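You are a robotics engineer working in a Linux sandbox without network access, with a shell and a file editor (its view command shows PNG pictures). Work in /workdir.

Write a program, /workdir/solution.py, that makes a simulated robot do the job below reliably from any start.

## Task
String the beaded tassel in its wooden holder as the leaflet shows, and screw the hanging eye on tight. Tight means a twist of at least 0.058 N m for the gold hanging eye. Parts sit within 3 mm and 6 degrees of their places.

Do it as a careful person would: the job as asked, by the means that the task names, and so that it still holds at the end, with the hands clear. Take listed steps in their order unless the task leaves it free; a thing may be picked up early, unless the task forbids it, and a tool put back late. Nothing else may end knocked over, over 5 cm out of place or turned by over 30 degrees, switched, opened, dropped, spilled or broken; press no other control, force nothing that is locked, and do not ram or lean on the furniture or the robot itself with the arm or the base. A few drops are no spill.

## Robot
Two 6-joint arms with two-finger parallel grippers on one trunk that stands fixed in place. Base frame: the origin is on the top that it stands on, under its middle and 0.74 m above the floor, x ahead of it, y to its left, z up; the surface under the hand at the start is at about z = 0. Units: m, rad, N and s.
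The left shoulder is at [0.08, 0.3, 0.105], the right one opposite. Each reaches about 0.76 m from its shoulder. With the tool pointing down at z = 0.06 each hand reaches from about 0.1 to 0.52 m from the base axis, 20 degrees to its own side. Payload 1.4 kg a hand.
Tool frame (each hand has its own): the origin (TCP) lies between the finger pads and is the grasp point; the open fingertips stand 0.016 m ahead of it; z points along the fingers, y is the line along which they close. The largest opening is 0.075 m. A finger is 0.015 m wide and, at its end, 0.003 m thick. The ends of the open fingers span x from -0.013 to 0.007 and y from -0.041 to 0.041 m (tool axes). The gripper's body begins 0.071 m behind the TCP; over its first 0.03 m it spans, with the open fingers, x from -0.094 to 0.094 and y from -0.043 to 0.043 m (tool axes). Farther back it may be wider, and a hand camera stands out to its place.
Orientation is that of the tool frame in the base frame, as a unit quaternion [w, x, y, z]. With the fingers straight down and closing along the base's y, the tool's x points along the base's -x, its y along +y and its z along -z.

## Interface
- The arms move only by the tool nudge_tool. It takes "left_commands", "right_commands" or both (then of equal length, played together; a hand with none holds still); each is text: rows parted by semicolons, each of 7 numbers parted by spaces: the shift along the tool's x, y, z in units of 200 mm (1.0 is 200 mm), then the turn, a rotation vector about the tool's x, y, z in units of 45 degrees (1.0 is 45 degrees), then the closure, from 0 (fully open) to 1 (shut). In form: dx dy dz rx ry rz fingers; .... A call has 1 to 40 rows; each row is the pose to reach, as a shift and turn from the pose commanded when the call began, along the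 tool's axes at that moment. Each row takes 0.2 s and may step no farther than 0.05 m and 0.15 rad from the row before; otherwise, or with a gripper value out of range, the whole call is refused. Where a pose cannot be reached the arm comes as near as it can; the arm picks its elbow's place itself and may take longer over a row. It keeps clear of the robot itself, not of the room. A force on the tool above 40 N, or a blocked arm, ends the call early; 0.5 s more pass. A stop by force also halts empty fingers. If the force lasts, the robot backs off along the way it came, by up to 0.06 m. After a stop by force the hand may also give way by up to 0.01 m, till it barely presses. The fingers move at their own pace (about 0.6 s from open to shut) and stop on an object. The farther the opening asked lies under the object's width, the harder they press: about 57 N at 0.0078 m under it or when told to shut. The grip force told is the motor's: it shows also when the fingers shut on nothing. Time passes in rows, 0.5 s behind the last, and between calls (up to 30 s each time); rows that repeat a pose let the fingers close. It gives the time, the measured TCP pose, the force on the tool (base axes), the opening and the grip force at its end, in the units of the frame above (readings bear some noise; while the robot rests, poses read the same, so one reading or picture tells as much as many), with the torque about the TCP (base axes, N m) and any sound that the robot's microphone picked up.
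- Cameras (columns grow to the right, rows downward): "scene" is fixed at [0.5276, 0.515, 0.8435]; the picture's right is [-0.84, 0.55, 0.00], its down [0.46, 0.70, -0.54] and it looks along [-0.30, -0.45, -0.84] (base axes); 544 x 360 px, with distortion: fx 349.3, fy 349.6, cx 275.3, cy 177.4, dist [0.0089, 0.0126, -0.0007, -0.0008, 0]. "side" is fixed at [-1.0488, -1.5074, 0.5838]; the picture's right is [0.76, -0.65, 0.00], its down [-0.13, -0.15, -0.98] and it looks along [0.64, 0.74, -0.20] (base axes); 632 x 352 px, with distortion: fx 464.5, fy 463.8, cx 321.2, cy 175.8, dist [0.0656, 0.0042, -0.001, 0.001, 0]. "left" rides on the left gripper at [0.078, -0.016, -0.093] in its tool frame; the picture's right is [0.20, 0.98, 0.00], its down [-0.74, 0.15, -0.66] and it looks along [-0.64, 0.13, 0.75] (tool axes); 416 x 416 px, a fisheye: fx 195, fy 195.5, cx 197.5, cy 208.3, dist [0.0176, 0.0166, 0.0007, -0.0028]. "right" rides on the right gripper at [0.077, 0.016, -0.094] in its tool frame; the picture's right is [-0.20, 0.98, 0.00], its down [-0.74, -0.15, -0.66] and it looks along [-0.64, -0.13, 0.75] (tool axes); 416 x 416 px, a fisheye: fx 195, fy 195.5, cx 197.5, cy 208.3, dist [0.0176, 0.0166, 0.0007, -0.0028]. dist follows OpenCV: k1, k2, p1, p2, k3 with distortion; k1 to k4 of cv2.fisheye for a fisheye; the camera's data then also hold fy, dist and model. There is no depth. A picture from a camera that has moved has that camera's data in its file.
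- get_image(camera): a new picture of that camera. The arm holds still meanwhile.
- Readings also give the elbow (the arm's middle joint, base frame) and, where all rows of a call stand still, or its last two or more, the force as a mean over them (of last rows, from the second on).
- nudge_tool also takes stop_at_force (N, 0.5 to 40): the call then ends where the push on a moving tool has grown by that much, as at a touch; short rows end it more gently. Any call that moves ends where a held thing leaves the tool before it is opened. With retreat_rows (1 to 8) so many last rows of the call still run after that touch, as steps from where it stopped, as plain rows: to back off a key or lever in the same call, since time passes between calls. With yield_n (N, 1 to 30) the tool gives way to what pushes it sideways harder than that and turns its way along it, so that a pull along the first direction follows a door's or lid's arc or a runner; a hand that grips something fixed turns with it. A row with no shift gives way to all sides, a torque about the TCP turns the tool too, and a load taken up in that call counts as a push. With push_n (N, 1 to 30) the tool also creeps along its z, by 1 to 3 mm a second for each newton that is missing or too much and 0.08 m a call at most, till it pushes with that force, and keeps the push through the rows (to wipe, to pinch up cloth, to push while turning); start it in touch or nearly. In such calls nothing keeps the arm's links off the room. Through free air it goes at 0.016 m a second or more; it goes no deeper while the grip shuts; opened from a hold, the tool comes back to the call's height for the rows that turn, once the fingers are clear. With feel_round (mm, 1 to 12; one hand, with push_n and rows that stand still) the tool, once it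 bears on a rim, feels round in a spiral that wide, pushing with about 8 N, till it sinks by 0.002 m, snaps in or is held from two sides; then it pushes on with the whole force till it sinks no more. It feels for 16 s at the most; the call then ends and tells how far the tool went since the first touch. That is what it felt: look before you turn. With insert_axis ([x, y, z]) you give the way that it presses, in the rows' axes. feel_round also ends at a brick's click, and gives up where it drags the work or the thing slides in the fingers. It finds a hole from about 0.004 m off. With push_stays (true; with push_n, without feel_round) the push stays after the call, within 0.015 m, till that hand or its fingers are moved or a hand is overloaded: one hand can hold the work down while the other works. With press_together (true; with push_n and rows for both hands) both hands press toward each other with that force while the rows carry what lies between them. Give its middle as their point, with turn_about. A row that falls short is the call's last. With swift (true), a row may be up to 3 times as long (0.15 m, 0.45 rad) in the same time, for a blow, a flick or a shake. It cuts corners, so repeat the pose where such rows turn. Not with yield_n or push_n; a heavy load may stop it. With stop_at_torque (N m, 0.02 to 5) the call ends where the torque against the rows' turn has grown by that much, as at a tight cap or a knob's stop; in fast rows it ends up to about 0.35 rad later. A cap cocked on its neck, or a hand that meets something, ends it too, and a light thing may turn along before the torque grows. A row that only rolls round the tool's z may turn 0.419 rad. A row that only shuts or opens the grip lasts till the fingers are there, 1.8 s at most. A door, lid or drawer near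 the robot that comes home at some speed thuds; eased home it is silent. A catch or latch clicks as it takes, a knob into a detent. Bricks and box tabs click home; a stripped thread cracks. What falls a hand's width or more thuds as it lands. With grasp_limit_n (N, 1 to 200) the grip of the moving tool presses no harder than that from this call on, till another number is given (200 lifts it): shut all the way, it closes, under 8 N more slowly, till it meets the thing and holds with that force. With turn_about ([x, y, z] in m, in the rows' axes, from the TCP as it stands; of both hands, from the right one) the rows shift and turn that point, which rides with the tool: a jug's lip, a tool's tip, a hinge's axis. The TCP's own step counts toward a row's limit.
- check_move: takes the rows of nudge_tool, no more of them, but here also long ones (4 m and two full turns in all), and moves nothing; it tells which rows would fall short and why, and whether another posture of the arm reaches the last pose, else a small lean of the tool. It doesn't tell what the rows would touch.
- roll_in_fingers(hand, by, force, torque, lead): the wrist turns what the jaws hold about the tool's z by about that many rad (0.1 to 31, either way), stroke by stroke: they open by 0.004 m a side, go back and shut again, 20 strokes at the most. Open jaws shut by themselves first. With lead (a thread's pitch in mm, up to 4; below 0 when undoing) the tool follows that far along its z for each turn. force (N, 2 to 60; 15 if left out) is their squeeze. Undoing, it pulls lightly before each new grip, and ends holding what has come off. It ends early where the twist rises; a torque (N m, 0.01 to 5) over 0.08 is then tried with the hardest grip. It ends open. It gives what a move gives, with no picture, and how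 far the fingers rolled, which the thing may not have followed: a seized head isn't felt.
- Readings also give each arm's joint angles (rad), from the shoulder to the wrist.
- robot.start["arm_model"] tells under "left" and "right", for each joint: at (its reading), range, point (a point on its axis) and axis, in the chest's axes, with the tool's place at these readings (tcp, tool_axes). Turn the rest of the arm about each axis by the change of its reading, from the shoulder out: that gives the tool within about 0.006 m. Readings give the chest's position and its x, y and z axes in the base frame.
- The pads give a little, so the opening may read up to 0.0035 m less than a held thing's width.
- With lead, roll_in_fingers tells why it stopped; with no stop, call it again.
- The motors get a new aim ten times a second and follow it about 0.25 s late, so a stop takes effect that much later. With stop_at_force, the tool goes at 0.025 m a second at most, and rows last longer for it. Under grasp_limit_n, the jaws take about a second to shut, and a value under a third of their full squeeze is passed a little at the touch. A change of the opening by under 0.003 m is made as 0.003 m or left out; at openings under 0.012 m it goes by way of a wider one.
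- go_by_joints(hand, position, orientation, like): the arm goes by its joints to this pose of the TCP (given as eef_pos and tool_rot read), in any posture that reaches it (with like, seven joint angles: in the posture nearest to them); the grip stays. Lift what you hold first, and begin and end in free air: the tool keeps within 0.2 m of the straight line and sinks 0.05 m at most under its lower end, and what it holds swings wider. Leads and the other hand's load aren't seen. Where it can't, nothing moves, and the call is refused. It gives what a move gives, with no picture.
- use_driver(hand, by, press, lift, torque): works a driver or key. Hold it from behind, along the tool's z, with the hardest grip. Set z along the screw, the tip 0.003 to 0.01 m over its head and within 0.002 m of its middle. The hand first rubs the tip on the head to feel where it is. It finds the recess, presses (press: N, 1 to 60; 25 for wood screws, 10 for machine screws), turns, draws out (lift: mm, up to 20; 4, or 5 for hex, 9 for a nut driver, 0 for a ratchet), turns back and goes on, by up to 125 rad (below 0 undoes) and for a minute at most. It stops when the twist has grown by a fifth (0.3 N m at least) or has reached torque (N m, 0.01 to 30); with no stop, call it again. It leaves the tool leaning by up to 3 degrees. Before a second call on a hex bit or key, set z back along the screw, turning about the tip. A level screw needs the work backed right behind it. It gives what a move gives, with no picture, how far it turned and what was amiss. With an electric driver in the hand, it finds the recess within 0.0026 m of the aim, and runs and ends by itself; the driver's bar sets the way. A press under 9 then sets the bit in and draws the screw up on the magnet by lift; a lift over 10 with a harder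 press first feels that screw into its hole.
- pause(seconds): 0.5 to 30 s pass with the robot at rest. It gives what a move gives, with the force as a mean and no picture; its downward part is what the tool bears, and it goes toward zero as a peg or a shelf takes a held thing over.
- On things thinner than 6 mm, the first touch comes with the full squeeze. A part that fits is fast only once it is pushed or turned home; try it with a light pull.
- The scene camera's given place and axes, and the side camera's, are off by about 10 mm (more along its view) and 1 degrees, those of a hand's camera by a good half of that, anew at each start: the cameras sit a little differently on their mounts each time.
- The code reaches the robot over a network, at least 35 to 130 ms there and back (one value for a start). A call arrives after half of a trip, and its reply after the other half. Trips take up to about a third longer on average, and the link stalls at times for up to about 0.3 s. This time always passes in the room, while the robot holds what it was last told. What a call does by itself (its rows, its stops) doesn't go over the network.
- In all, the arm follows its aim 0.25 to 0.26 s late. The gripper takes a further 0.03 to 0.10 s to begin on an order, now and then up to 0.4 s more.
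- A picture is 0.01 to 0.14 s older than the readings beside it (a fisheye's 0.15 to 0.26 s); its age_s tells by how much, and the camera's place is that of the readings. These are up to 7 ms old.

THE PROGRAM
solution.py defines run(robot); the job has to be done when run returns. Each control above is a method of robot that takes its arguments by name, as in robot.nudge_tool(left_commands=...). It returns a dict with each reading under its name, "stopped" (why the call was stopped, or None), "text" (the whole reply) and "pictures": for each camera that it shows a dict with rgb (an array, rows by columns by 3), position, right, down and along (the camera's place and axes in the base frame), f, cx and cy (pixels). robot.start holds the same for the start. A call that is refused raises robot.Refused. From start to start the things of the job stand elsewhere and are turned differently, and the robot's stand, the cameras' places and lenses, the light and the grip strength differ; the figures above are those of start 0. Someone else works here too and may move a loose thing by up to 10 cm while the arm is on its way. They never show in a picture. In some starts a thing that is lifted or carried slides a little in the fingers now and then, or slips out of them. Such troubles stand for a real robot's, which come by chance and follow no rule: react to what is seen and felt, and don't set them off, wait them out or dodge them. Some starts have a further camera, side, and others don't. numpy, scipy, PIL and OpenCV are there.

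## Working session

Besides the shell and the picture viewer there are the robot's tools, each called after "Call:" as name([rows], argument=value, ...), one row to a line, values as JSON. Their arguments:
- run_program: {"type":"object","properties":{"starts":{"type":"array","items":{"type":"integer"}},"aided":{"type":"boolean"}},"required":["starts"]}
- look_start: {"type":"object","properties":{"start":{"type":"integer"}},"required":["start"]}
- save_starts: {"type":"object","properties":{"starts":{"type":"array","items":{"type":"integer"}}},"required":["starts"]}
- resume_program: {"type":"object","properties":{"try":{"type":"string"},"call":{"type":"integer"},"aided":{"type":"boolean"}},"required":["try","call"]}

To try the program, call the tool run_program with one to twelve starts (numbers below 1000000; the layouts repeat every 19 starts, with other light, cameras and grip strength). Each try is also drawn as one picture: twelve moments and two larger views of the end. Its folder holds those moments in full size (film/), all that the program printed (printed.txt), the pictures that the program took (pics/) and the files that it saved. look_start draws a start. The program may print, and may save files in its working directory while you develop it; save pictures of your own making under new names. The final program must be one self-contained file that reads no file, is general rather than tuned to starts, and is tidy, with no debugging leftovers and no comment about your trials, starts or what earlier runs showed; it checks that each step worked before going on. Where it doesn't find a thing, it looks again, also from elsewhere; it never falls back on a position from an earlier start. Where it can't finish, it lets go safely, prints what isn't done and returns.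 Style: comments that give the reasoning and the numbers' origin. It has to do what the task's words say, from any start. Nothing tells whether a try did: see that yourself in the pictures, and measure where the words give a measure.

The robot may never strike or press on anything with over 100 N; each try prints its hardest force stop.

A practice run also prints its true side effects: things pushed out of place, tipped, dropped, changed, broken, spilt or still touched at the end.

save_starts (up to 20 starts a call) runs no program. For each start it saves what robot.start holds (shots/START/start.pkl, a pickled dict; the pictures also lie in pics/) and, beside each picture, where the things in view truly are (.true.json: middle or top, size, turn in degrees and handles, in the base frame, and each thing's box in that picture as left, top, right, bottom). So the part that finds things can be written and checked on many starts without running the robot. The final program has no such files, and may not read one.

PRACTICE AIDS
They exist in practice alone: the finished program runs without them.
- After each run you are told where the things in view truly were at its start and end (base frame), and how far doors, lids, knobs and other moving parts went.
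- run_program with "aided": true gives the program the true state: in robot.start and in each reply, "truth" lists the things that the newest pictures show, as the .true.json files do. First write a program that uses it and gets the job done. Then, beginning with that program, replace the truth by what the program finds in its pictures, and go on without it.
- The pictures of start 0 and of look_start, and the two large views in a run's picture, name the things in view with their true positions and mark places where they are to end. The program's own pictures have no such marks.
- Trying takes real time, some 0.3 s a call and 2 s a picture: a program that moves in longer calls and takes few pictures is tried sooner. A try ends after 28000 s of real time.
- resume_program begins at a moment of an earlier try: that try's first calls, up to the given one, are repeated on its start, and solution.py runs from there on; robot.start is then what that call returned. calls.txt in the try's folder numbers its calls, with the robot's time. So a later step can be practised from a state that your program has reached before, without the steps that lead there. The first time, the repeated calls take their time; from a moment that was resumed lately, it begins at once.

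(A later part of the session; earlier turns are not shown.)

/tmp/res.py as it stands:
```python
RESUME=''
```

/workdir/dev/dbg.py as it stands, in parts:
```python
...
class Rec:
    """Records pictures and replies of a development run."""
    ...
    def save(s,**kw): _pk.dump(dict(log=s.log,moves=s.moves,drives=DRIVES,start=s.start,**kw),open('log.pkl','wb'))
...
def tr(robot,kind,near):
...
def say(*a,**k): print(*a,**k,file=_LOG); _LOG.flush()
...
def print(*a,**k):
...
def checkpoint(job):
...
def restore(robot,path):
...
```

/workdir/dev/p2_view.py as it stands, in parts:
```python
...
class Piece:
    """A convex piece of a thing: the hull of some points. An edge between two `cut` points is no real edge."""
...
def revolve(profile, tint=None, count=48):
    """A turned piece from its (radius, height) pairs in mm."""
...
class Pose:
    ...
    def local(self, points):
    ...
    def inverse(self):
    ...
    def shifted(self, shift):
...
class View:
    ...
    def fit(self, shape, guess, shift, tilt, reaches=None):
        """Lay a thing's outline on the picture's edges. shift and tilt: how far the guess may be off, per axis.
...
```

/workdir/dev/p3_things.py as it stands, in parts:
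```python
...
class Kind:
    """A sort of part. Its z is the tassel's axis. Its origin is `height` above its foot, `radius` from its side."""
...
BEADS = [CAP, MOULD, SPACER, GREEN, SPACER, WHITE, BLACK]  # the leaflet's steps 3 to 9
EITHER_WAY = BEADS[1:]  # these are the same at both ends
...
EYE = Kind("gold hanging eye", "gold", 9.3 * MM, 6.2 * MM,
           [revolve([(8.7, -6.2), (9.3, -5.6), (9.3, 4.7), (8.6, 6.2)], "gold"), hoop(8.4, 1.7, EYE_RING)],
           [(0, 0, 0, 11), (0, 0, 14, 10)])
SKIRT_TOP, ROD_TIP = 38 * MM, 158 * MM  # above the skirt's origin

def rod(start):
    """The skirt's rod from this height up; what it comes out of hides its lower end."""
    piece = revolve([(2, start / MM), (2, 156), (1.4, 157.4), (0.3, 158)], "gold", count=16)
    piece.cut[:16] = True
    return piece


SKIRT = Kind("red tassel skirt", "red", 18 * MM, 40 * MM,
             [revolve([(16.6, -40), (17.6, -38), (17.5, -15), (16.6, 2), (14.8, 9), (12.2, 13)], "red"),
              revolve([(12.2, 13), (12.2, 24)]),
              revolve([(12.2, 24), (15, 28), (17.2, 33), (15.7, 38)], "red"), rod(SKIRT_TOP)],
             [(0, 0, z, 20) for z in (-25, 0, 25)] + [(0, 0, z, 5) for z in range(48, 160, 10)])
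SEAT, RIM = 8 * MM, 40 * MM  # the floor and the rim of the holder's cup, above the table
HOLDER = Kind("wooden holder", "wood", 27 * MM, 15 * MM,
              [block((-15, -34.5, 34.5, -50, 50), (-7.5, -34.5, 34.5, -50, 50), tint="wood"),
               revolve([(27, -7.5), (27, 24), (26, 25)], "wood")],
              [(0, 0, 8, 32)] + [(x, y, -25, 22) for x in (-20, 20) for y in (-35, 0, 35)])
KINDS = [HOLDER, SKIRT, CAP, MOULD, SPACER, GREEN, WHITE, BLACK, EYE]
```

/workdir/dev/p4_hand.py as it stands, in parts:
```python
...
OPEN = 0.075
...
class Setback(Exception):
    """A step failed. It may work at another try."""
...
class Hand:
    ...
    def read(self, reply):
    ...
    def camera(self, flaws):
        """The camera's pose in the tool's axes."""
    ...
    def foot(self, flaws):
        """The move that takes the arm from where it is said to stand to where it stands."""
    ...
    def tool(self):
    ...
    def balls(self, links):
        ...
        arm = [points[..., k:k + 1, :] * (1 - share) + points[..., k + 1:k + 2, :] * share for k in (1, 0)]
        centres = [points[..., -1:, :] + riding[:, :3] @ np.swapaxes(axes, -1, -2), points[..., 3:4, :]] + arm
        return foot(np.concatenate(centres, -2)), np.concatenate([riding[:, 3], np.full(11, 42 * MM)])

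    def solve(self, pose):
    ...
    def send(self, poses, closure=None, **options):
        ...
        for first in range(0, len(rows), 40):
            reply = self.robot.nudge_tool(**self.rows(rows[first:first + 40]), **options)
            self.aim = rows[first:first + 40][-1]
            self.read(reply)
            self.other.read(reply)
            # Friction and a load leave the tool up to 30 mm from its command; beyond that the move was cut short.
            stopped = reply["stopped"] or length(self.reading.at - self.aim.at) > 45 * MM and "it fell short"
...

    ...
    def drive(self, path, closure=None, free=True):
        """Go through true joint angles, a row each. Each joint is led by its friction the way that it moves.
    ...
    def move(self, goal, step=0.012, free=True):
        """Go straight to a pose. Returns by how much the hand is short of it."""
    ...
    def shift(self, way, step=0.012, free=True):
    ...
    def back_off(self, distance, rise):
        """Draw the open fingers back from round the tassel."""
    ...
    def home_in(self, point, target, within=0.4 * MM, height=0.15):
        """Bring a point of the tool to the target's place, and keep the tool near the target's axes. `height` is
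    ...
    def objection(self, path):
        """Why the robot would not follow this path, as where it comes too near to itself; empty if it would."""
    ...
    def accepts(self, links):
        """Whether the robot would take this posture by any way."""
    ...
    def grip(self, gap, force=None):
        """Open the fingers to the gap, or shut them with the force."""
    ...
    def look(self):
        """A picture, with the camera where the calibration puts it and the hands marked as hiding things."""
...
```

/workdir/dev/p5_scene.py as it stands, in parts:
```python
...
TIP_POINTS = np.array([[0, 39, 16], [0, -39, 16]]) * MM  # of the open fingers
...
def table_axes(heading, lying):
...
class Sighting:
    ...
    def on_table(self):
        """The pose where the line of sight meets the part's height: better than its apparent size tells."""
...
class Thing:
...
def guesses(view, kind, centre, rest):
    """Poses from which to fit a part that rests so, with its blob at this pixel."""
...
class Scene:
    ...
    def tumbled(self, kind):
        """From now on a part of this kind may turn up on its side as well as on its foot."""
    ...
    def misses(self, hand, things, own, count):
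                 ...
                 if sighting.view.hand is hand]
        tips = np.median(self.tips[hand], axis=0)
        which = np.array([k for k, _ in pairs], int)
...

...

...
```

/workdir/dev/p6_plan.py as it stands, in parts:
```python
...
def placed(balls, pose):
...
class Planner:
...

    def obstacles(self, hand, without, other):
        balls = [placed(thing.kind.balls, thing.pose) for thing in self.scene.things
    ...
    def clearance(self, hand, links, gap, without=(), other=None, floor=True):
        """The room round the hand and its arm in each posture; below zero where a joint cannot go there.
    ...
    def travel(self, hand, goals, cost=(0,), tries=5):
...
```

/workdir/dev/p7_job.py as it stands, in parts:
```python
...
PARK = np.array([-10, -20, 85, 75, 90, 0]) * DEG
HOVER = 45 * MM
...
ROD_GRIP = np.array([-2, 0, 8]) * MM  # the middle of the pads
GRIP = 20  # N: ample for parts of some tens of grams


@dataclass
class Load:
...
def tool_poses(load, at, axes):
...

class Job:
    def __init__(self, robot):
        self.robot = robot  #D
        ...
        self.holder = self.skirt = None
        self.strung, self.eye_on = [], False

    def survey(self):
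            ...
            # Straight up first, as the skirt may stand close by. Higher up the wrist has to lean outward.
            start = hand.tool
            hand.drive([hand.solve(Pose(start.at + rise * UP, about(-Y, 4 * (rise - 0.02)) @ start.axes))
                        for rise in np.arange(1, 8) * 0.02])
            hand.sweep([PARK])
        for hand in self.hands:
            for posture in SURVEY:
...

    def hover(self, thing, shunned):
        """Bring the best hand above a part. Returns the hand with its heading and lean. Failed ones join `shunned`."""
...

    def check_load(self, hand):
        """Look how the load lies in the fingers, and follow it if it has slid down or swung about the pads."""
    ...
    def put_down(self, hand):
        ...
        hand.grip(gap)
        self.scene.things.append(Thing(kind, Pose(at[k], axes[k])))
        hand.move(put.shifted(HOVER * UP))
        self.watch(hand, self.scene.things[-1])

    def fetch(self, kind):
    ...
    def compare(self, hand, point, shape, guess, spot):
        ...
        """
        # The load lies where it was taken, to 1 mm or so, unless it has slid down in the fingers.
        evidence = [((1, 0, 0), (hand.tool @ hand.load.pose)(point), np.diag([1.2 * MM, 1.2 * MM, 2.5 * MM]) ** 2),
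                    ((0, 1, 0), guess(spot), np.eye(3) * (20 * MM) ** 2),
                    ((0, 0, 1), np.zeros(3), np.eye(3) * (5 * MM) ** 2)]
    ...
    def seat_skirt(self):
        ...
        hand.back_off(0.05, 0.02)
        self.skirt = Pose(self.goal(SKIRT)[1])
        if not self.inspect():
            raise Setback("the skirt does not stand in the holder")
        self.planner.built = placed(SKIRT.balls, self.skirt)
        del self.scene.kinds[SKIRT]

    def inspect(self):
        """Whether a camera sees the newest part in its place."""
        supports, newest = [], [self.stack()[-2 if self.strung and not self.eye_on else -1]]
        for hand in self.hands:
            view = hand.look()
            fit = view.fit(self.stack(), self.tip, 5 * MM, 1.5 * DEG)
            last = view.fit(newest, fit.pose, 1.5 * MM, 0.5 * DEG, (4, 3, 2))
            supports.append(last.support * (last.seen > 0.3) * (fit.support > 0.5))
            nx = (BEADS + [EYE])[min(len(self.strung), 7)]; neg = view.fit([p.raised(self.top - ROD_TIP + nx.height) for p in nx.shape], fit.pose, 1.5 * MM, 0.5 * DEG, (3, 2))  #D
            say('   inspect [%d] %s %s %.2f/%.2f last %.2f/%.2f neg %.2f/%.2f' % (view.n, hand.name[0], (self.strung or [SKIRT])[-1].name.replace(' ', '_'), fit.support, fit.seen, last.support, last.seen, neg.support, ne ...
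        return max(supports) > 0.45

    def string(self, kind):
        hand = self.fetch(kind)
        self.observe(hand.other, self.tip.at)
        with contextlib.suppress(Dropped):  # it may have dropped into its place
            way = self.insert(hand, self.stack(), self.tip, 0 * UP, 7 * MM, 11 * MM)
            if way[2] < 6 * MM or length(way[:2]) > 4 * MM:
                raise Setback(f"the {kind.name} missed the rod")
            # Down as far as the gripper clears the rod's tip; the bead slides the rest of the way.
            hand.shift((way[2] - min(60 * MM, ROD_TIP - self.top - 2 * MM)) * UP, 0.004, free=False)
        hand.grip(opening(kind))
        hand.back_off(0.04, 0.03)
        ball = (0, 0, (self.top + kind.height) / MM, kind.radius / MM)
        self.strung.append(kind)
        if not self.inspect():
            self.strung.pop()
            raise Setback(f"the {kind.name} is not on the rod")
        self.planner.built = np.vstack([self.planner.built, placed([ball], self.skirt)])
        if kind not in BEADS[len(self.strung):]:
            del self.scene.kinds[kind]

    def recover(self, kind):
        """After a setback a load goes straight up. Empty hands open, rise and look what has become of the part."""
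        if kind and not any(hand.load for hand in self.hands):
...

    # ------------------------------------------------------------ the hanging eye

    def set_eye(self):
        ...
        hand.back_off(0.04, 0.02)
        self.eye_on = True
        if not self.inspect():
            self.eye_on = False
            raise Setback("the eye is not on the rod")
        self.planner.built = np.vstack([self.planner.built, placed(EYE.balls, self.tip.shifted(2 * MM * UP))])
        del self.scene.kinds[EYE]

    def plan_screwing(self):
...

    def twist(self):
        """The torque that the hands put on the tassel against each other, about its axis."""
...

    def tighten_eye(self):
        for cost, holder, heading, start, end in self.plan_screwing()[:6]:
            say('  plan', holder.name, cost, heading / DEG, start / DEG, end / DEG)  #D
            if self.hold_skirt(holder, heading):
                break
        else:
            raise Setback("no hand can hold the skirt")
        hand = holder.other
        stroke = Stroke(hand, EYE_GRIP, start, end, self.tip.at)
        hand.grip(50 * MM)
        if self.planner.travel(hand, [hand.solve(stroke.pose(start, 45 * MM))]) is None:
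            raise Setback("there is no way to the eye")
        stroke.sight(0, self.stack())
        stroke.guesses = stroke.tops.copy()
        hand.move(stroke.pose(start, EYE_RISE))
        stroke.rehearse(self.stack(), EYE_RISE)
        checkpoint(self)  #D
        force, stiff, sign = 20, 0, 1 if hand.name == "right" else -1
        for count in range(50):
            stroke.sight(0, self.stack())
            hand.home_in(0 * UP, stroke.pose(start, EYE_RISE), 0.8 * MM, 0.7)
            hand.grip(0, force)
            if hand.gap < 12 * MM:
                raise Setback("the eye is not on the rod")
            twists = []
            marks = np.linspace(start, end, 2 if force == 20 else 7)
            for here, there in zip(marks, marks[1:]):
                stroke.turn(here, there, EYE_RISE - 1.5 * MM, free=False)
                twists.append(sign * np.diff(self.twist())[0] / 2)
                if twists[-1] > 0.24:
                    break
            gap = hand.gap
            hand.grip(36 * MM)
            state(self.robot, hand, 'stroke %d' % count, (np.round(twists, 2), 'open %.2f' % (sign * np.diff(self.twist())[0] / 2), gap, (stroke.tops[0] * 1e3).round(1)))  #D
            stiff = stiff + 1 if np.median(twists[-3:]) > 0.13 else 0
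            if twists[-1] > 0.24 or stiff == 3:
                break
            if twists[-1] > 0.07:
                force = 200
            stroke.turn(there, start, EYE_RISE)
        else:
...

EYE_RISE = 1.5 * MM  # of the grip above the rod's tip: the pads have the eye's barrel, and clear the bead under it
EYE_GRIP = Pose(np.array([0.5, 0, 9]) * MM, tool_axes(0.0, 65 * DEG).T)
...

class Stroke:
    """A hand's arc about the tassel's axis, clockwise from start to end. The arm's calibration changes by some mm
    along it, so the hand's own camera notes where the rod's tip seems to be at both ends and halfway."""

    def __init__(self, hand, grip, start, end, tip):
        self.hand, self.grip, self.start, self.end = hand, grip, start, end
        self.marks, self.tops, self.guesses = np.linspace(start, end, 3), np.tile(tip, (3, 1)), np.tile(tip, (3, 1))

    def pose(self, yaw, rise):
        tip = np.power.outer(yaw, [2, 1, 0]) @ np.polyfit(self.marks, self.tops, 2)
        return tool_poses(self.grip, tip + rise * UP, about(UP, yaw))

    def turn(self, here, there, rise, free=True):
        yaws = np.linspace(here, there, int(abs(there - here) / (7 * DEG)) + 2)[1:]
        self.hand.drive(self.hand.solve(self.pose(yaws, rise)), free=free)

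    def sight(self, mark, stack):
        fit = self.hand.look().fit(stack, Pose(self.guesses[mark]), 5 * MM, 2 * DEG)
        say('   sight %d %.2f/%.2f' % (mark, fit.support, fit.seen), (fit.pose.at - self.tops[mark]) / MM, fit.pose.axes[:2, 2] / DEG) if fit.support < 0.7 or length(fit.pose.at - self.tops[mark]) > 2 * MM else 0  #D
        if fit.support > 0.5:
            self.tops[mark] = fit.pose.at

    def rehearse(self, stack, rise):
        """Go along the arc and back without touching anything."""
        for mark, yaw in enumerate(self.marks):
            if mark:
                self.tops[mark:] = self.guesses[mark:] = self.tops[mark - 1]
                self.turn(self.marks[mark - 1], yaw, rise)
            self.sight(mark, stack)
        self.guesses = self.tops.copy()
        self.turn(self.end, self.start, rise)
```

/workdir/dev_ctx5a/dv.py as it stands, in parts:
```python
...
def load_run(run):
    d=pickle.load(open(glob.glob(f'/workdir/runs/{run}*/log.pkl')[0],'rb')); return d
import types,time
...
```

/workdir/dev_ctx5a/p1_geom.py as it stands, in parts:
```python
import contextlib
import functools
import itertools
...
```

View /workdir/v/a.png

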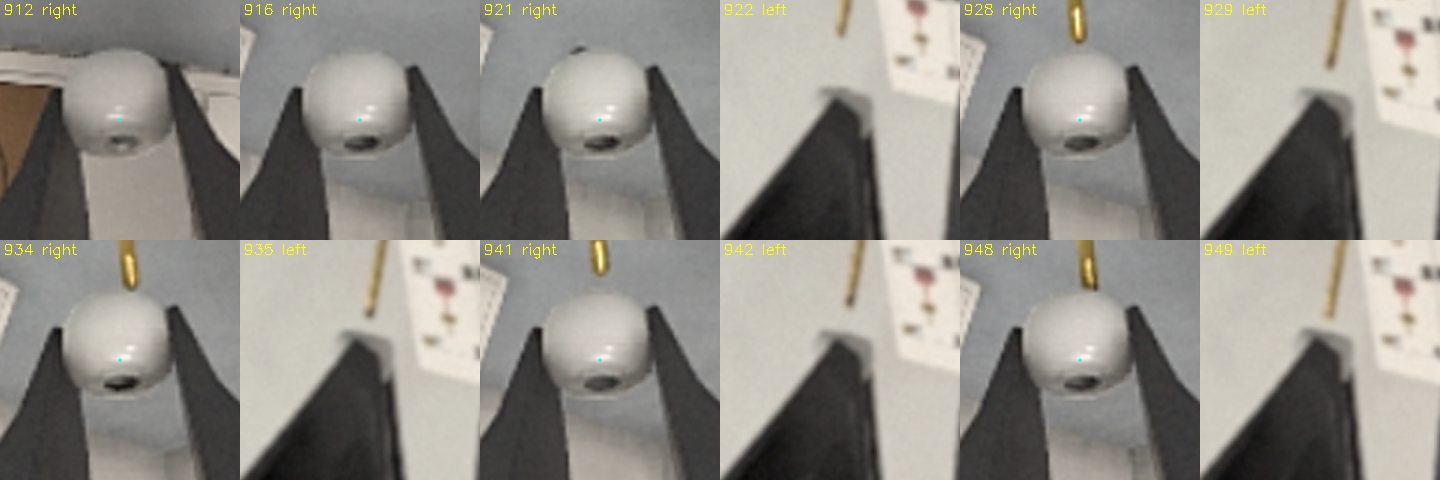

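```bash
cd /workdir/dev; cat > t_insp.py <<'E'
import re,glob,sys,collections,numpy as np
R=collections.defaultdict(list)
for f in sorted(glob.glob('/workdir/runs/%s*/log.txt'%sys.argv[1])):
    rows=re.findall(r'inspect \[(\d+)\] (\w) (\S+) ([\d.]+)/([\d.]+) last ([\d.]+)/([\d.]+) neg ([\d.]+)/([\d.]+)',open(f).read())
    for k,(a,b) in enumerate(zip(rows[::2],rows[1::2])):
        s=[float(r[5])*(float(r[6])>0.3)*(float(r[3])>0.5) for r in (a,b)]; n=[float(r[7])*(float(r[8])>0.3)*(float(r[3])>0.5) for r in (a,b)]
        R[min(k,8)].append((max(s),min(s),max(n),f.split('/')[-2],a[0]))
for k,v in R.items():
    print(k,len(v),'best true',sorted((x[0],x[3][4:],x[4]) for x in v)[:3],'worse cam',sorted(x[1] for x in v)[:3],'neg',sorted(x[2] for x in v)[-4:])
E
python3 t_insp.py 04[01]; grep -h "inserted" ../runs/04[01]_start*/log.txt | sed 's/[][]/ /g' | awk '{print int($10)}' | sort -n | uniq -c | tr '\n' ';'; echo; for f in ../runs/04[01]_start*/log.txt; do grep "^stroke" $f | tail -1 | cut -c1-150; done
```

```text
0 18 best true [(0.89, 'start2', '70'), (0.93, 'start12', '63'), (0.95, 'start13', '83')] worse cam [0.75, 0.78, 0.84] neg [0.27, 0.27, 0.31, 0.31]
1 18 best true [(0.78, 'start11', '118'), (0.8, 'start1', '105'), (0.81, 'start6', '113')] worse cam [0.69, 0.72, 0.73] neg [0.21, 0.22, 0.22, 0.23]
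2 18 best true [(0.88, 'start6', '150'), (0.88, 'start6', '154'), (0.89, 'start11', '156')] worse cam [0.74, 0.76, 0.78] neg [0.26, 0.28, 0.35, 0.36]
3 18 best true [(0.5, 'start7', '219'), (0.56, 'start13', '226'), (0.58, 'start6', '205')] worse cam [0.39, 0.42, 0.45] neg [0.17, 0.21, 0.23, 0.24]
4 18 best true [(0.92, 'start12', '226'), (0.92, 'start4', '228'), (0.93, 'start11', '233')] worse cam [0.82, 0.82, 0.82] neg [0.25, 0.25, 0.26, 0.31]
5 18 best true [(0.76, 'start5', '282'), (0.86, 'start15', '278'), (0.94, 'start11', '279')] worse cam [0.76, 0.81, 0.82] neg [0.49, 0.49, 0.5, 0.51]
6 17 best true [(0.61, 'start11', '316'), (0.68, 'start13', '411'), (0.73, 'start10', '329')] worse cam [0.52, 0.53, 0.57] neg [0.4, 0.41, 0.5, 0.57]
7 17 best true [(0.94, 'start13', '454'), (0.96, 'start1', '367'), (0.96, 'start15', '358')] worse cam [0.77, 0.8, 0.82] neg [0.24, 0.24, 0.26, 0.32]
8 15 best true [(0.79, 'start10', '430'), (0.82, 'start13', '497'), (0.82, 'start17', '431')] worse cam [0.47, 0.53, 0.63] neg [0.67, 0.71, 0.74, 0.84]
      5 -1;      4 0;      6 1;      6 2;      2 3;      1 4;      1 5;      4 7;      7 8;     11 9;     14 10;     29 11;     27 12;     32 13;      9 14;      4 15;      1 16;      2 17;      1 20;      1 21;
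stroke 20 eye [0.315, 0.141, 0.214] 3 sk 0.108 95.0 rel 0 (array([0.28]), 'open 0.07', 0.0178, array([309.9, 144.4, 204.9]))
stroke 21 eye [0.261, 0.001, 0.214] 2 sk 0.107 -92.0 rel 67 (array([0.05, 0.03, 0.03, 0.15, 0.17, 0.24]), 'open 0.05', 0.0175, array([247.5,   0.9, 20
stroke 20 eye [0.316, -0.037, 0.214] 4 sk 0.108 -95.0 rel 72 (array([0.05, 0.11, 0.17, 0.29]), 'open 0.06', 0.0178, array([321. , -40.2, 208.7]))
stroke 21 eye [0.311, 0.015, 0.214] 5 sk 0.108 -175.0 rel 149 (array([0.2 , 0.22, 0.3 ]), 'open 0.01', 0.0176, array([332.4,  11. , 206.8]))
stroke 21 eye [0.311, 0.041, 0.214] 3 sk 0.108 90.0 rel -35 (array([0.26]), 'open 0.02', 0.0175, array([306.5,  45.4, 203.4]))
stroke 20 eye [0.316, 0.012, 0.217] 3 sk 0.11 106.0 rel -55 (array([0.18, 0.23, 0.22, 0.35]), 'open 0.06', 0.0175, array([327. ,   7.1, 209.4]))
stroke 20 eye [0.314, -0.039, 0.214] 3 sk 0.108 -67.0 rel 142 (array([0.08, 0.03, 0.1 , 0.2 , 0.25]), 'open 0.05', 0.0175, array([300.6, -38.3, 207.2]
stroke 20 eye [0.318, 0.051, 0.214] 0 sk 0.107 -62.0 rel 39 (array([0.11, 0.14, 0.19, 0.25]), 'open 0.04', 0.0175, array([319.9,  56.5, 208.3]))
stroke 21 eye [0.316, 0.057, 0.214] 2 sk 0.108 95.0 rel -37 (array([0.2 , 0.29]), 'open 0.00', 0.018, array([312.9,  56.5, 206.5]))
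stroke 21 eye [0.317, 0.063, 0.214] 4 sk 0.108 -106.0 rel 85 (array([0.06, 0.08, 0.14, 0.2 , 0.26]), 'open 0.03', 0.0177, array([309.,  68., 205.]))
stroke 20 eye [0.262, 0.037, 0.214] 4 sk 0.108 -27.0 rel 126 (array([0.14, 0.27]), 'open 0.05', 0.0178, array([269.1,  45.8, 205.8]))
stroke 21 eye [0.262, -0.008, 0.214] 3 sk 0.108 -94.0 rel 49 (array([0.27]), 'open 0.02', 0.0178, array([265.1,   1.6, 206.4]))
stroke 21 eye [0.31, -0.041, 0.214] 3 sk 0.108 -17.0 rel 89 (array([0.18, 0.17, 0.29]), 'open 0.03', 0.0176, array([310.2, -39.6, 207.9]))
stroke 20 eye [0.315, 0.145, 0.214] 2 sk 0.107 40.0 rel 47 (array([0.2 , 0.31]), 'open 0.04', 0.0173, array([319. , 151.6, 205.4]))
stroke 20 eye [0.313, 0.135, 0.214] 5 sk 0.108 59.0 rel -81 (array([0.12, 0.18, 0.23, 0.3 ]), 'open 0.03', 0.0178, array([298.8, 144.9, 208.1]))
```

```bash
cd /workdir/dev; cat > t_x.py <<'E'
from dv import *
import re,collections
def stack(k,eye=False):
    j=Job.__new__(Job); j.strung=BEADS[:k]; j.eye_on=eye; return j.stack()
def judge(v,pose,part):
    last=v.fit([part],pose,1.5*MM,0.5*DEG,(4,3,2))
    z=part.points[:,2]/MM; core=revolve([(2,z.min()+1),(2,z.max()-1)],'gold',16); core.cut[:]=True
    core=Piece(core.points,'gold',np.repeat([1,2],16)); 
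    bare=v.fit([cut_rod(z.min()+1,z.max()-1)],pose,0.7*MM,0.5*DEG,(2,2))
    return last.support*(last.seen>0.3),bare.support
def cut_rod(a,b):
    p=revolve([(2,a),(2,(a+b)/2),(2,b)],'gold',16); p.points[16:32,:2]*=1.01; p.cut[:16]=p.cut[32:]=True; return p
R=collections.defaultdict(list)
for f in sorted(glob.glob('/workdir/runs/04[01]_start*/log.txt')):
    run=f.split('/')[-2]; rows=re.findall(r'inspect \[(\d+)\].*?\] \[.*?\] TRUE',open(f).read())
    d,H,V=replay(run+'/..'+'/'+run,False); byn={v.n:v for v in V}
    sk=[t for v in V for t in v.e['truth'] or [] if 'skirt' in t['name']][-1]['centre']
    for k,pair in enumerate(zip(rows[::2],rows[1::2])):
        pos,neg=[],[]
        for n in pair:
            v=byn[int(n)]; fit=v.fit(stack(min(k,7),k==8),Pose(np.array([sk[0],sk[1],.206])),6*MM,1.5*DEG)
            if fit.support<0.5: continue
            if k: pos.append(judge(v,fit.pose,stack(min(k,7),k==8)[-1 if k==8 else -2]))
            if k<8: neg.append(judge(v,fit.pose,stack(min(k+1,7),k==7)[-1 if k==7 else -2]))
        if pos: R['pos',k].append((round(np.mean([a-b for a,b in pos]),2),len(pos)))
        if neg: R['neg',k+1].append((round(np.mean([a-b for a,b in neg]),2),len(neg)))
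for k in range(1,9): print(k,'pos',[(float(a),b) for a,b in sorted(R['pos',k])[:4]],'neg',[(float(a),b) for a,b in sorted(R['neg',k])[-4:]])
E
sed -i "s#replay(run+'/..'+'/'+run,False)#replay(run+'[/]'[:0],False)#" t_x.py; sed -i "s#glob.glob(f'/workdir/runs/{run}\*/log.pkl')\[0\]#sorted(glob.glob(f'/workdir/runs/{run}*/log.pkl'),key=len)[0]#" dv.py; time python3 t_x.py
```

```text
1 pos [(0.47, 2), (0.53, 2), (0.53, 2), (0.54, 2)] neg [(-0.72, 2), (-0.71, 2), (-0.66, 2), (-0.55, 2)]
2 pos [(0.71, 2), (0.72, 2), (0.73, 2), (0.75, 2)] neg [(-0.45, 2), (-0.44, 2), (-0.42, 2), (-0.37, 2)]
3 pos [(0.08, 2), (0.13, 2), (0.18, 2), (0.18, 2)] neg [(-0.41, 2), (-0.27, 2), (-0.16, 2), (-0.11, 2)]
4 pos [(0.71, 2), (0.72, 2), (0.76, 2), (0.79, 2)] neg [(-0.65, 2), (-0.62, 2), (-0.61, 2), (-0.56, 2)]
5 pos [(0.45, 2), (0.54, 2), (0.59, 2), (0.6, 2)] neg [(-0.81, 2), (-0.8, 2), (-0.74, 2), (-0.71, 2)]
6 pos [(0.49, 2), (0.58, 2), (0.58, 2), (0.59, 2)] neg [(-0.48, 2), (-0.41, 2), (-0.41, 2), (-0.39, 2)]
7 pos [(0.72, 2), (0.75, 2), (0.76, 2), (0.76, 2)] neg [(-0.65, 2), (-0.57, 2), (-0.55, 2), (-0.53, 2)]
8 pos [(0.53, 2), (0.58, 2), (0.58, 2), (0.59, 2)] neg [(-0.29, 2), (-0.29, 2), (-0.23, 2), (-0.21, 2)]
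real	0m28.622s
user	0m26.430s
sys	0m1.882s
```

```bash
cd /workdir/dev; cp -r /workdir/dev /workdir/dev_ctx6a; cat > /tmp/e.py <<'E'
from ed import *
f='p3_things.py'
cut(f,'def rod(start):','SKIRT = Kind(','''def rod(start):
    """The skirt's rod from this height up; what it comes out of hides its lower end."""
    piece = revolve([(2, start / MM), (2, 156), (1.4, 157.4), (0.3, 158)], "gold", count=16)
    piece.cut[:16] = True
    return piece


def hidden_rod(piece):
    """The two sides of the stretch of rod that would show if this piece were not on it."""
    low, high = piece.points[:, 2].min() / MM + 1, piece.points[:, 2].max() / MM - 1
    stretch = revolve([(2, low), (2, high), (2.02, (low + high) / 2)], "gold", count=16)
    stretch.cut[:32] = True
    return stretch


''')
f='p4_hand.py'
sub(f,'''        centres = [points[..., -1:, :] + riding[:, :3] @ np.swapaxes(axes, -1, -2), points[..., 3:4, :]] + arm
        return foot(np.concatenate(centres, -2)), np.concatenate([riding[:, 3], np.full(11, 42 * MM)])''',
'''        # The motor of the wrist's side swing stands out 0.1 m, square to the link that carries it.
        link, pivot = unit(points[..., 3:4, :] - points[..., 2:3, :]), np.cross(UP, points[..., :1, :] - self.arm.base)
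        wrist = points[..., 3:4, :] + np.array([[0], [40], [76]]) * MM * unit(np.cross(link, pivot)) - 5 * MM * link
        centres = [points[..., -1:, :] + riding[:, :3] @ np.swapaxes(axes, -1, -2), wrist] + arm
        return foot(np.concatenate(centres, -2)), np.concatenate([riding[:, 3], np.full(13, 42 * MM)])''')
sub(f,'''            reply = self.robot.nudge_tool(**self.rows(rows[first:first + 40]), **options)
''','''            try:
                reply = self.robot.nudge_tool(**self.rows(rows[first:first + 40]), **options)
            except self.robot.Refused as refusal:
                raise Setback(f"the {self.name} arm refused a move: {refusal}") from refusal
''')
f='p5_scene.py'
sub(f,"tips = np.median(self.tips[hand], axis=0)","tips = np.median(self.tips.get(hand) or [hand.mount.local(TIP_POINTS)], axis=0)")
f='p7_job.py'
sub(f,"        self.strung, self.eye_on = [], False\n","        self.strung, self.eye_on, self.tight = [], False, False\n        self.tried = []  # (place, hand, heading, lean) of the grasps tried so far\n")
sub(f,'''            start = hand.tool
            hand.drive([hand.solve(Pose(start.at + rise * UP, about(-Y, 4 * (rise - 0.02)) @ start.axes))
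                        for rise in np.arange(1, 8) * 0.02])
''','''            start = hand.tool
            if start.at[2] < 0.2:
                hand.drive([hand.solve(Pose(start.at + rise * UP, about(-Y, 4 * (rise - 0.02)) @ start.axes))
                            for rise in np.arange(1, 8) * 0.02])
''')
cut(f,'    def hover(self, thing, shunned):','    def check_load(','''    def deepest(self, hand, goal):
        """The posture commanded for a grasp at worst: it leads the hand by 8 mm or so, here toward the robot."""
        body = min((spot - goal.at for spot in (0 * UP, hand.arm.base, hand.other.arm.base)), key=length) * (1, 1, 0)
        return hand.solve(goal.shifted(8 * MM * unit(body)))

    def hover(self, thing):
        """Bring a hand above a part for the best grasp not yet tried. Returns the hand with its heading and lean."""
        tries = 0
        for cost, hand, heading, lean in self.grasps(thing):
            if tries == 8 or any(other is hand and length(place - thing.pose.at) < 15 * MM
                                 and abs(wrap(there - heading)) + abs(leaned - lean) < 12 * DEG
                                 for place, other, there, leaned in self.tried):
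                continue
            self.make_way(hand.other)
            low = grasp_pose(thing.kind, thing.pose, heading, lean)
            if hand.accepts(self.deepest(hand, low)):
                say(thing.kind.name, hand.name, 'cost %.2f heading %.0f lean %.0f' % (cost, heading / DEG, lean / DEG), thing.pose.at / MM, 'lying' * int(thing.pose.lying), '?' * int(not thing.certain))  #D
                hand.grip(opening(thing.kind))
                if self.planner.travel(hand, [hand.solve(low.shifted(HOVER * UP))]) is not None:
                    return hand, heading, lean
                tries += 1
            self.tried.append((thing.pose.at, hand, heading, lean))
        if tries < 8:
            self.tried = []  # all have had their turn
        thing.gone = thing.worth < 1  # a doubtful sighting in an awkward place is likely to be something else
        raise Setback(f"there is no way to the {thing.kind.name}")

    def pick(self, kind):
        """Take a part from the table, and return the hand that has it."""
        for _ in range(8):
            thing = self.find(kind)
            hand, heading, lean = self.hover(thing)
            if thing not in self.watch(hand, thing):
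                say('  not seen', thing.worth)  #D
                thing.gone = True  # someone has moved it
                continue
            seen = thing.sightings[-1].on_table()
            turned = seen.lying and seen.axes[:, 2] @ thing.pose.axes[:, 2] < 0.8 and kind not in EITHER_WAY
            if turned or not thing.certain:
                say('  examined', 'lying %.0f' % (bearing(seen.axes[:, 2]) / DEG) if seen.lying else 'upright', thing.sightings[-1].worth, tr(self.robot, kind, seen.at))  #D
                thing.pose, thing.certain = seen, True
                continue
            self.tried.append((thing.pose.at, hand, heading, lean))
            if seen.lying:
                heading += wrap(2 * (bearing(seen.axes[:, 2]) - heading)) / 2
            if kind in EITHER_WAY or not seen.lying:
                seen.axes = table_axes(heading, seen.lying)
            if self.take(hand, thing, seen, grasp_pose(kind, seen, heading, lean)):
                return hand
        raise Setback(f"the {kind.name} could not be taken")

    def take(self, hand, thing, seen, goal):
        """Go down round a part, close the fingers and lift it. Returns whether they have it."""
        kind = thing.kind
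        if (self.planner.clearance(hand, hand.solve(goal)[None], hand.gap, [thing], floor=False)[0] < 0
                or hand.objection(np.linspace(hand.links, self.deepest(hand, goal), 5))):
            say('  crowded')  #D
            return False
        hand.move(goal.shifted(7 * MM * UP))
        hand.home_in(0 * UP, goal, 1 * MM)  # on the table the fingertips would stick
        miss = hand.move(goal, 0.003, free=False)
        if length(miss) < 7 * MM:
            hand.grip(0, FULL_GRIP if kind is SKIRT else GRIP)  # the skirt would swing about a light pinch on its rod
        thing.gone = True
        width = 3 * MM if kind is SKIRT else 2 * kind.radius
        say('  seen-map', (seen.at - thing.pose.at) / MM, 'miss', miss / MM, hand.force, 'gap', hand.gap / MM)  #D
        if abs(hand.gap - width) > min(0.5 * width, 3.5 * MM):
            hand.grip(opening(kind))
            hand.shift(HOVER * UP)
            self.scene.tumbled(kind)
            self.watch(hand)
            return False
        held = hand.tool.inverse() @ seen
        held.at[1] = 0  # the fingers push it to their middle
        hand.load = Load(kind, held, seen.lying, hand.gap, kind.shape)
        hand.shift((60 * MM if kind is SKIRT else HOVER) * UP)
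        self.check_load(hand)
        return True

''')
sub(f,"GRIP = 20  # N: ample for parts of some tens of grams\n","GRIP = 20  # N: ample for parts of some tens of grams\nFULL_GRIP = 200  # lifts the limit, so that the fingers press with their 57 N\n")
sub(f,'''        # The load lies where it was taken, to 1 mm or so, unless it has slid down in the fingers.
        evidence = [((1, 0, 0), (hand.tool @ hand.load.pose)(point), np.diag([1.2 * MM, 1.2 * MM, 2.5 * MM]) ** 2),
''','''        # The load lies midway between the pads. Along them it is where it was taken, unless it has slid a little.
        doubt = hand.tool.axes @ np.diag([2 * MM, 0.7 * MM, 2.5 * MM]) ** 2 @ hand.tool.axes.T
        evidence = [((1, 0, 0), (hand.tool @ hand.load.pose)(point), doubt),
''')
cut(f,'    def inspect(self):','    def string(self','''    def inspect(self):
        """Whether the newest part is in its place: its outline has to show rather than that of the rod inside it."""
        stack, margins = self.stack(), []
        newest = stack[-2 if self.strung and not self.eye_on else -1]
        for hand in self.hands * 2:
            if len(margins) == 0 and hand is self.hands[0] and False: pass  #D
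            view = hand.look()
            fit = view.fit(stack, self.tip, 5 * MM, 1.5 * DEG)
            if fit.support > 0.5 and fit.seen > 0.3 and length(view.camera.at - self.tip.at) < 0.3:
                part = view.fit([newest], fit.pose, 1.5 * MM, 0.5 * DEG, (4, 3, 2))
                bare = view.fit([hidden_rod(newest)], fit.pose, 0.7 * MM, 0.5 * DEG, (2, 2))
                margins += [part.support - bare.support * bool(self.strung)] * int(part.seen > 0.3)
                say('   inspect [%d] %s %s %.2f/%.2f last %.2f/%.2f bare %.2f' % (view.n, hand.name[0], (self.strung or [SKIRT])[-1].name.replace(' ', '_'), fit.support, fit.seen, part.support, part.seen, bare.support), (fit.pose.at - self.tip.at) / MM, fit.pose.axes[:2, 2] / DEG, tr(self.robot, (self.strung or [SKIRT])[-1], self.skirt.at))  #D
        return bool(margins) and np.mean(margins) > -0.1

''')
E
PYTHONPATH=.:$PYTHONPATH python3 /tmp/e.py; grep -n "def inspect" p7_job.py; cat ed.py mk.sh
```

```text
434:    def inspect(self):
def sub(f,a,b):
    s=open(f).read(); assert s.count(a)==1,(f,s.count(a),a); open(f,'w').write(s.replace(a,b))
def cut(f,a,b,new):
    s=open(f).read(); assert s.count(a)==1,(f,s.count(a),a); i=s.index(a); j=s.index(b,i+1) if b else len(s); open(f,'w').write(s[:i]+new+s[j:])
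#!/bin/bash
cd /workdir/dev; cat "$@" > ../solution.py; python3 -m py_compile ../solution.py
```

```bash
cd /workdir/dev; cat > /tmp/e.py <<'E'
from ed import *
f='p7_job.py'
cut(f,'''        self.skirt = Pose(self.goal(SKIRT)[1])''','    # ------------------------------------------------------------ the hanging eye','''        self.skirt = Pose(self.goal(SKIRT)[1])
        self.planner.built = placed(SKIRT.balls, self.skirt)
        if not self.inspect():
            self.skirt, self.planner.built = None, np.zeros((0, 4))
            raise Setback("the skirt does not stand in the holder")
        del self.scene.kinds[SKIRT]

    def margin(self, hand):
        """By how much more of the newest part's outline shows than of the rod inside it; [] if there is no telling."""
        stack, view = self.stack(), hand.look()
        newest = stack[-2 if self.strung and not self.eye_on else -1]
        whole = view.fit(stack, self.tip, 5 * MM, 1.5 * DEG)
        part = view.fit([newest], whole.pose, 1.5 * MM, 0.5 * DEG, (4, 3, 2))
        bare = view.fit([hidden_rod(newest)], whole.pose, 0.7 * MM, 0.5 * DEG, (2, 2)).support if self.strung else 0
        say('   inspect [%d] %s %s %.2f/%.2f last %.2f/%.2f bare %.2f' % (view.n, hand.name[0], (self.strung or [SKIRT])[-1].name.replace(' ', '_'), whole.support, whole.seen, part.support, part.seen, bare), (whole.pose.at - self.tip.at) / MM, whole.pose.axes[:2, 2] / DEG, tr(self.robot, (self.strung or [SKIRT])[-1], self.skirt.at))  #D
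        clear = whole.support > 0.5 and part.seen > 0.3 and length(view.camera.at - self.tip.at) < 0.3
        return [part.support - bare] if clear else []

    def inspect(self):
        """Whether the newest part is in its place. If neither camera can tell from where it is, they move."""
        margins = self.margin(self.hands[0]) + self.margin(self.hands[1])
        for hand in self.hands:
            if not margins:
                self.observe(hand, self.tip.at)
                margins = self.margin(hand)
        return bool(margins) and np.mean(margins) > -0.1  # about 0.6 with the part and -0.6 without

    def string(self, kind):
        hand = self.fetch(kind)
        self.observe(hand.other, self.tip.at)
        with contextlib.suppress(Dropped):  # it may have dropped into its place
            way = self.insert(hand, self.stack(), self.tip, 0 * UP, 7 * MM, 11 * MM)
            if way[2] < 6 * MM or length(way[:2]) > 4 * MM:
                raise Setback(f"the {kind.name} missed the rod")
            # Down as far as the gripper clears the rod's tip; the bead slides the rest of the way.
            hand.shift((way[2] - min(60 * MM, ROD_TIP - self.top - 2 * MM)) * UP, 0.004, free=False)
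        hand.grip(opening(kind))
        hand.back_off(0.04, 0.03)
        self.planner.add(kind.balls, self.skirt.shifted((self.top + kind.height) * UP))
        self.strung.append(kind)
        if not self.inspect():
            self.strung.pop()
            raise Setback(f"the {kind.name} is not on the rod")
        if kind not in BEADS[len(self.strung):]:
            del self.scene.kinds[kind]

''')
sub(f,'''        self.eye_on = True
        if not self.inspect():
            self.eye_on = False
            raise Setback("the eye is not on the rod")
        self.planner.built = np.vstack([self.planner.built, placed(EYE.balls, self.tip.shifted(2 * MM * UP))])
        del self.scene.kinds[EYE]
''','''        self.planner.add(EYE.balls, self.tip.shifted(2 * MM * UP))
        self.check_eye()
        del self.scene.kinds[EYE]

    def check_eye(self):
        self.eye_on = True
        if not self.inspect():
            self.eye_on = False
            raise Setback("the eye is not on the rod")
''')
i=open(f).read()
stroke=i[i.index("EYE_RISE = 1.5 * MM"):]
cut(f,"    def tighten_eye(self):",None,'''    def tighten_eye(self):
        """One hand holds the skirt, which would spin in the cup, while the other screws the eye down."""
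        for cost, holder, heading, start, end in self.plan_screwing()[:6]:
            say('  plan', holder.name, cost, heading / DEG, start / DEG, end / DEG)  #D
            if self.hold_skirt(holder, heading):
                break
        else:
            raise Setback("no hand can hold the skirt")
        hand = holder.other
        stroke = Stroke(hand, start, end, self.tip.at, self.stack())
        hand.grip(50 * MM)
        if self.planner.travel(hand, [hand.solve(stroke.pose(start, 45 * MM))]) is None:
            raise Setback("there is no way to the eye")
        stroke.rehearse()
        checkpoint(self)  #D
        tight = self.screw(hand, stroke)
        hand.grip(50 * MM)
        hand.shift(45 * MM * UP)
        holder.grip(60 * MM)
        holder.back_off(0.045, 0.02)
        self.check_eye()
        if not tight:
            raise Setback("the eye does not get tight")
        self.tight = True

    def screw(self, hand, stroke):
        """Turn the eye stroke by stroke. Returns whether it is tight."""
        force, stiff = GRIP, 0
        for count in range(40):  # the thread has about 6.5 turns, some 22 strokes
            stroke.sight(0)
            hand.home_in(0 * UP, stroke.pose(stroke.start, EYE_RISE), 0.8 * MM, 0.7)
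            hand.grip(0, force)
            if hand.gap < EYE.radius:
                return False
            twists = []
            marks = np.linspace(stroke.start, stroke.end, 2 if force == GRIP else 7)
            for here, there in zip(marks, marks[1:]):
                stroke.turn(here, there, EYE_RISE - 1.5 * MM, free=False)
                twists.append(self.twist(hand))
                if twists[-1] > FIRM:
                    break
            gap = hand.gap  #D
            hand.grip(36 * MM)
            state(self.robot, hand, 'stroke %d' % count, (np.round(twists, 2), 'open %.2f' % self.twist(hand), gap, (stroke.tops[0] * 1e3).round(1)))  #D
            stiff = stiff + 1 if np.median(twists[-3:]) > STIFF else 0
            if twists[-1] > FIRM or stiff == 3:
                return True
            if twists[-1] > 0.07:  # the light grip would slip from about 0.09 N m on
                force = FULL_GRIP
            stroke.turn(there, stroke.start, EYE_RISE)
        return False

    # ------------------------------------------------------------ the whole job

    def steps(self):
        """What is left to do, in the leaflet's order: (words, the part to be fetched, the step)."""
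        steps = [("finding the holder", None, self.survey)] * (self.holder is None)
        steps += [("standing the skirt in the holder", SKIRT, self.seat_skirt)] * (self.skirt is None)
        steps += [(f"stringing the {kind.name}", kind, functools.partial(self.string, kind))
                  for kind in BEADS[len(self.strung):]]
        steps += [("setting the eye on", EYE, self.set_eye)] * (not self.eye_on)
        return steps + [("tightening the eye", None, self.tighten_eye)] * (not self.tight)

    def assemble(self):
        setbacks = collections.Counter()
        while self.steps():
            _, kind, step = self.steps()[0]
            left = len(self.steps())
            checkpoint(self) if not setbacks[left] else 0  #D
            try:
                step()
            except Setback as setback:
                print(f"Setback: {setback}")
                say('   at [%d]' % self.robot.n)  #D
                setbacks[left] += 1
                if setbacks[left] == 10:
                    return
                self.recover(self.steps()[0][1], setbacks[left] % 3 == 0)

    def recover(self, kind, afresh):
        """After a setback a load goes straight up, clear of the rod; `afresh` it is put down to be taken anew.
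        Empty hands open, rise and look what has become of the part."""
        loaded = [hand for hand in self.hands if hand.load]
        if kind and (afresh or not loaded):
            self.scene.tumbled(kind)
        for hand in self.hands:
            with contextlib.suppress(Setback):
                if hand.load:
                    way = self.goal(kind)[0] - hand.tool(hand.load.pose.at)
                    hand.shift(max(25 * MM, way[2] * (length(way[:2]) < 30 * MM)) * UP, free=False)
                else:
                    hand.grip(OPEN)
                    if length(hand.links - PARK) > 0.2:
                        hand.shift(25 * MM * UP)
                        self.watch(hand)
        if loaded and loaded[0].load and afresh:
            with contextlib.suppress(Setback):
                self.put_down(loaded[0]).certain = False

    def withdraw(self):
        """Put down what is held, and take both hands up and away."""
        for hand in self.hands:
            with contextlib.suppress(Setback):
                if hand.load:
                    self.put_down(hand)
        for hand in self.hands + self.hands[:1]:  # the first may have to wait for the second to be out of its way
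            with contextlib.suppress(Setback):
                hand.grip(OPEN)
                self.make_way(hand)


def run(robot):
    robot = Rec(robot)  #D
    job = Job(robot)
    job = restore(robot, '/workdir/runs/' + RESUME) if RESUME else job  #D
    hook(job)  #D
    job.assemble()
    job.withdraw()
    robot.save()  #D
    if job.steps():
        print("Not done: " + "; ".join(words for words, _, _ in job.steps()))
    else:
        print("The tassel is strung and its eye is tight.")
''')
cut(f,'    def twist(self):','    def tighten_eye','''    def twist(self, turner):
        """The torque about the tassel's axis that the two hands bear against each other: the mean of both readings."""
        turning, holding = (hand.torque[2] + np.cross(hand.tool.at - self.skirt.at, hand.force)[2]
                            for hand in (turner, turner.other))
        return (turning - holding) / 2

''')
sub(f,'''        self.scene.things.append(Thing(kind, Pose(at[k], axes[k])))
        hand.move(put.shifted(HOVER * UP))
        self.watch(hand, self.scene.things[-1])
''','''        thing = Thing(kind, Pose(at[k], axes[k]))
        self.scene.things.append(thing)
        hand.move(put.shifted(HOVER * UP))
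        self.watch(hand, thing)
        return thing
''')
sub(f,'''class Job:
''','''class Stroke:
    """A hand's arc about the tassel's axis, clockwise from start to end. The arm's calibration changes by some mm
    along it, so the hand's own camera notes where the rod's tip seems to be at both ends and halfway."""

    def __init__(self, hand, start, end, tip, stack):
        self.hand, self.start, self.end, self.stack = hand, start, end, stack
        self.marks, self.tops, self.guesses = np.linspace(start, end, 3), np.tile(tip, (3, 1)), np.tile(tip, (3, 1))

    def pose(self, yaw, rise):
        tip = np.power.outer(yaw, [2, 1, 0]) @ np.polyfit(self.marks, self.tops, 2)
        return tool_poses(EYE_GRIP, tip + rise * UP, about(UP, yaw))

    def turn(self, here, there, rise, free=True):
        yaws = np.linspace(here, there, int(abs(there - here) / (7 * DEG)) + 2)[1:]
        self.hand.drive(self.hand.solve(self.pose(yaws, rise)), free=free)

    def sight(self, mark):
        fit = self.hand.look().fit(self.stack, Pose(self.guesses[mark]), 5 * MM, 2 * DEG)
        say('   sight %d %.2f/%.2f' % (mark, fit.support, fit.seen), (fit.pose.at - self.tops[mark]) / MM, fit.pose.axes[:2, 2] / DEG) if fit.support < 0.7 or length(fit.pose.at - self.tops[mark]) > 2 * MM else 0  #D
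        if fit.support > 0.5:
            self.tops[mark] = fit.pose.at

    def rehearse(self):
        """Come down round the eye, and go along the arc and back without touching anything."""
        self.sight(0)
        self.guesses = self.tops.copy()
        self.hand.move(self.pose(self.start, EYE_RISE))
        for mark, yaw in enumerate(self.marks):
            if mark:
                self.tops[mark:] = self.guesses[mark:] = self.tops[mark - 1]
                self.turn(self.marks[mark - 1], yaw, EYE_RISE)
            self.sight(mark)
        self.guesses = self.tops.copy()
        self.turn(self.end, self.start, EYE_RISE)


class Job:
''')
sub(f,'''so that the fingers press with their 57 N
''','''so that the fingers press with their 57 N
EYE_RISE = 1.5 * MM  # of the grip above the rod's tip: the pads have the eye's barrel, and clear the bead under it
EYE_GRIP = Pose(np.array([0.5, 0, 9]) * MM, tool_axes(0.0, 65 * DEG).T)
HOLD_HEIGHT = 12 * MM  # above the skirt's origin: between the cup's rim and the bell cap
SKIRT_GRIP = Pose(np.array([-1, 0, 8]) * MM, tool_axes(math.pi, -60 * DEG).T)  # with the camera on top
# Tight is 0.058 N m, but the joints' friction alone can read as 0.1. So the eye counts as tight at one reading of
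# FIRM, or after three strokes that read STIFF throughout.
FIRM, STIFF = 0.24, 0.13
''')
sub('p6_plan.py','''    def obstacles(self''','''    def add(self, balls, pose):
        self.built = np.vstack([self.built, placed(balls, pose)])

    def obstacles(self''')
sub(f,"self.planner.built = placed(SKIRT.balls, self.skirt)\n","self.planner.add(SKIRT.balls, self.skirt)\n")
sub('p1_geom.py','import contextlib\n','import collections\nimport contextlib\n')
E
PYTHONPATH=.:$PYTHONPATH python3 /tmp/e.py; echo 'def hook(job): pass' > e8.py
cat > t_x.py <<'E'
from dv import *
for run in ('040_start1','040_start2','040_start3','040_start4','041_start12','041_start15','041_start9'):
    n=sorted(int(f.split('_')[-1][:-4]) for f in glob.glob('/workdir/runs/%s/state_*'%run))[-1]
    class U(pickle.Unpickler):
        def persistent_load(s,p): return {'kind':lambda:next(k for k in KINDS if k.name==p[1]),'robot':lambda:None,'class':lambda:globals()[p[1]],'none':lambda:None}[p[0]]()
    j=U(open('/workdir/runs/%s/state_%d.pkl'%(run,n),'rb')).load()
    print(run,j.skirt.at[:2],[l.strip() for l in open('/workdir/runs/%s/log.txt'%run) if 'plan' in l][:1],[(round(c,1),h.name,round(a/DEG),round(s/DEG),round(e/DEG)) for c,h,a,s,e in j.plan_screwing()[:3]])
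    if run=='041_start9':
        h=j.hands[0]; print('room',j.planner.clearance(h,np.array([[63.06,25.66,98.39,62.01,88.2,3.37],[63.1,24.44,89.44,69.05,88.18,3.11]])*DEG,0.036,floor=False)*1e3)
E
python3 t_x.py; ./dev.sh
```

```text
040_start1 [0.31 0.15] ['plan left -6.691758115827352 -110.0 110.0 0.0'] [(np.float64(-6.7), 'left', -110, 110, 0), (np.float64(-6.7), 'left', -100, 120, 10), (np.float64(-6.6), 'right', 130, 20, -90)]
040_start2 [ 0.26 -0.  ] ['plan left -6.636969131700721 -110.0 110.0 0.0'] [(np.float64(-6.6), 'left', -110, 110, 0), (np.float64(-6.6), 'right', 110, 0, -110), (np.float64(-6.6), 'left', -120, 100, -10)]
040_start3 [ 0.32 -0.05] ['plan right -6.65761323482873 119.99999999999999 10.0 -100.0'] [(np.float64(-6.7), 'right', 120, 10, -100), (np.float64(-6.6), 'left', -130, 90, -20), (np.float64(-6.6), 'right', 100, -10, -120)]
040_start4 [ 0.33 -0.  ] ['plan right -6.6373848373819895 119.99999999999999 10.0 -100.0'] [(np.float64(-6.6), 'right', 120, 10, -100), (np.float64(-6.6), 'left', -120, 100, -10), (np.float64(-6.6), 'right', 110, 0, -110)]
041_start12 [0.32 0.05] ['plan right -6.642231891051032 130.0 20.0 -90.0'] [(np.float64(-6.6), 'right', 120, 10, -100), (np.float64(-6.1), 'right', 110, 0, -100)]
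041_start15 [0.28 0.05] ['plan left -6.638156309409347 -100.0 119.99999999999999 9.99999999999999'] [(np.float64(-6.6), 'left', -100, 120, 10), (np.float64(-6.6), 'left', -110, 110, 0), (np.float64(-6.6), 'right', 120, 10, -100)]
041_start9 [ 0.27 -0.1 ] [] [(np.float64(-6.6), 'right', 110, 0, -110), (np.float64(-6.6), 'left', -120, 100, -10), (np.float64(-6.6), 'right', 100, -10, -120)]
room [-36.48 -16.52]
```

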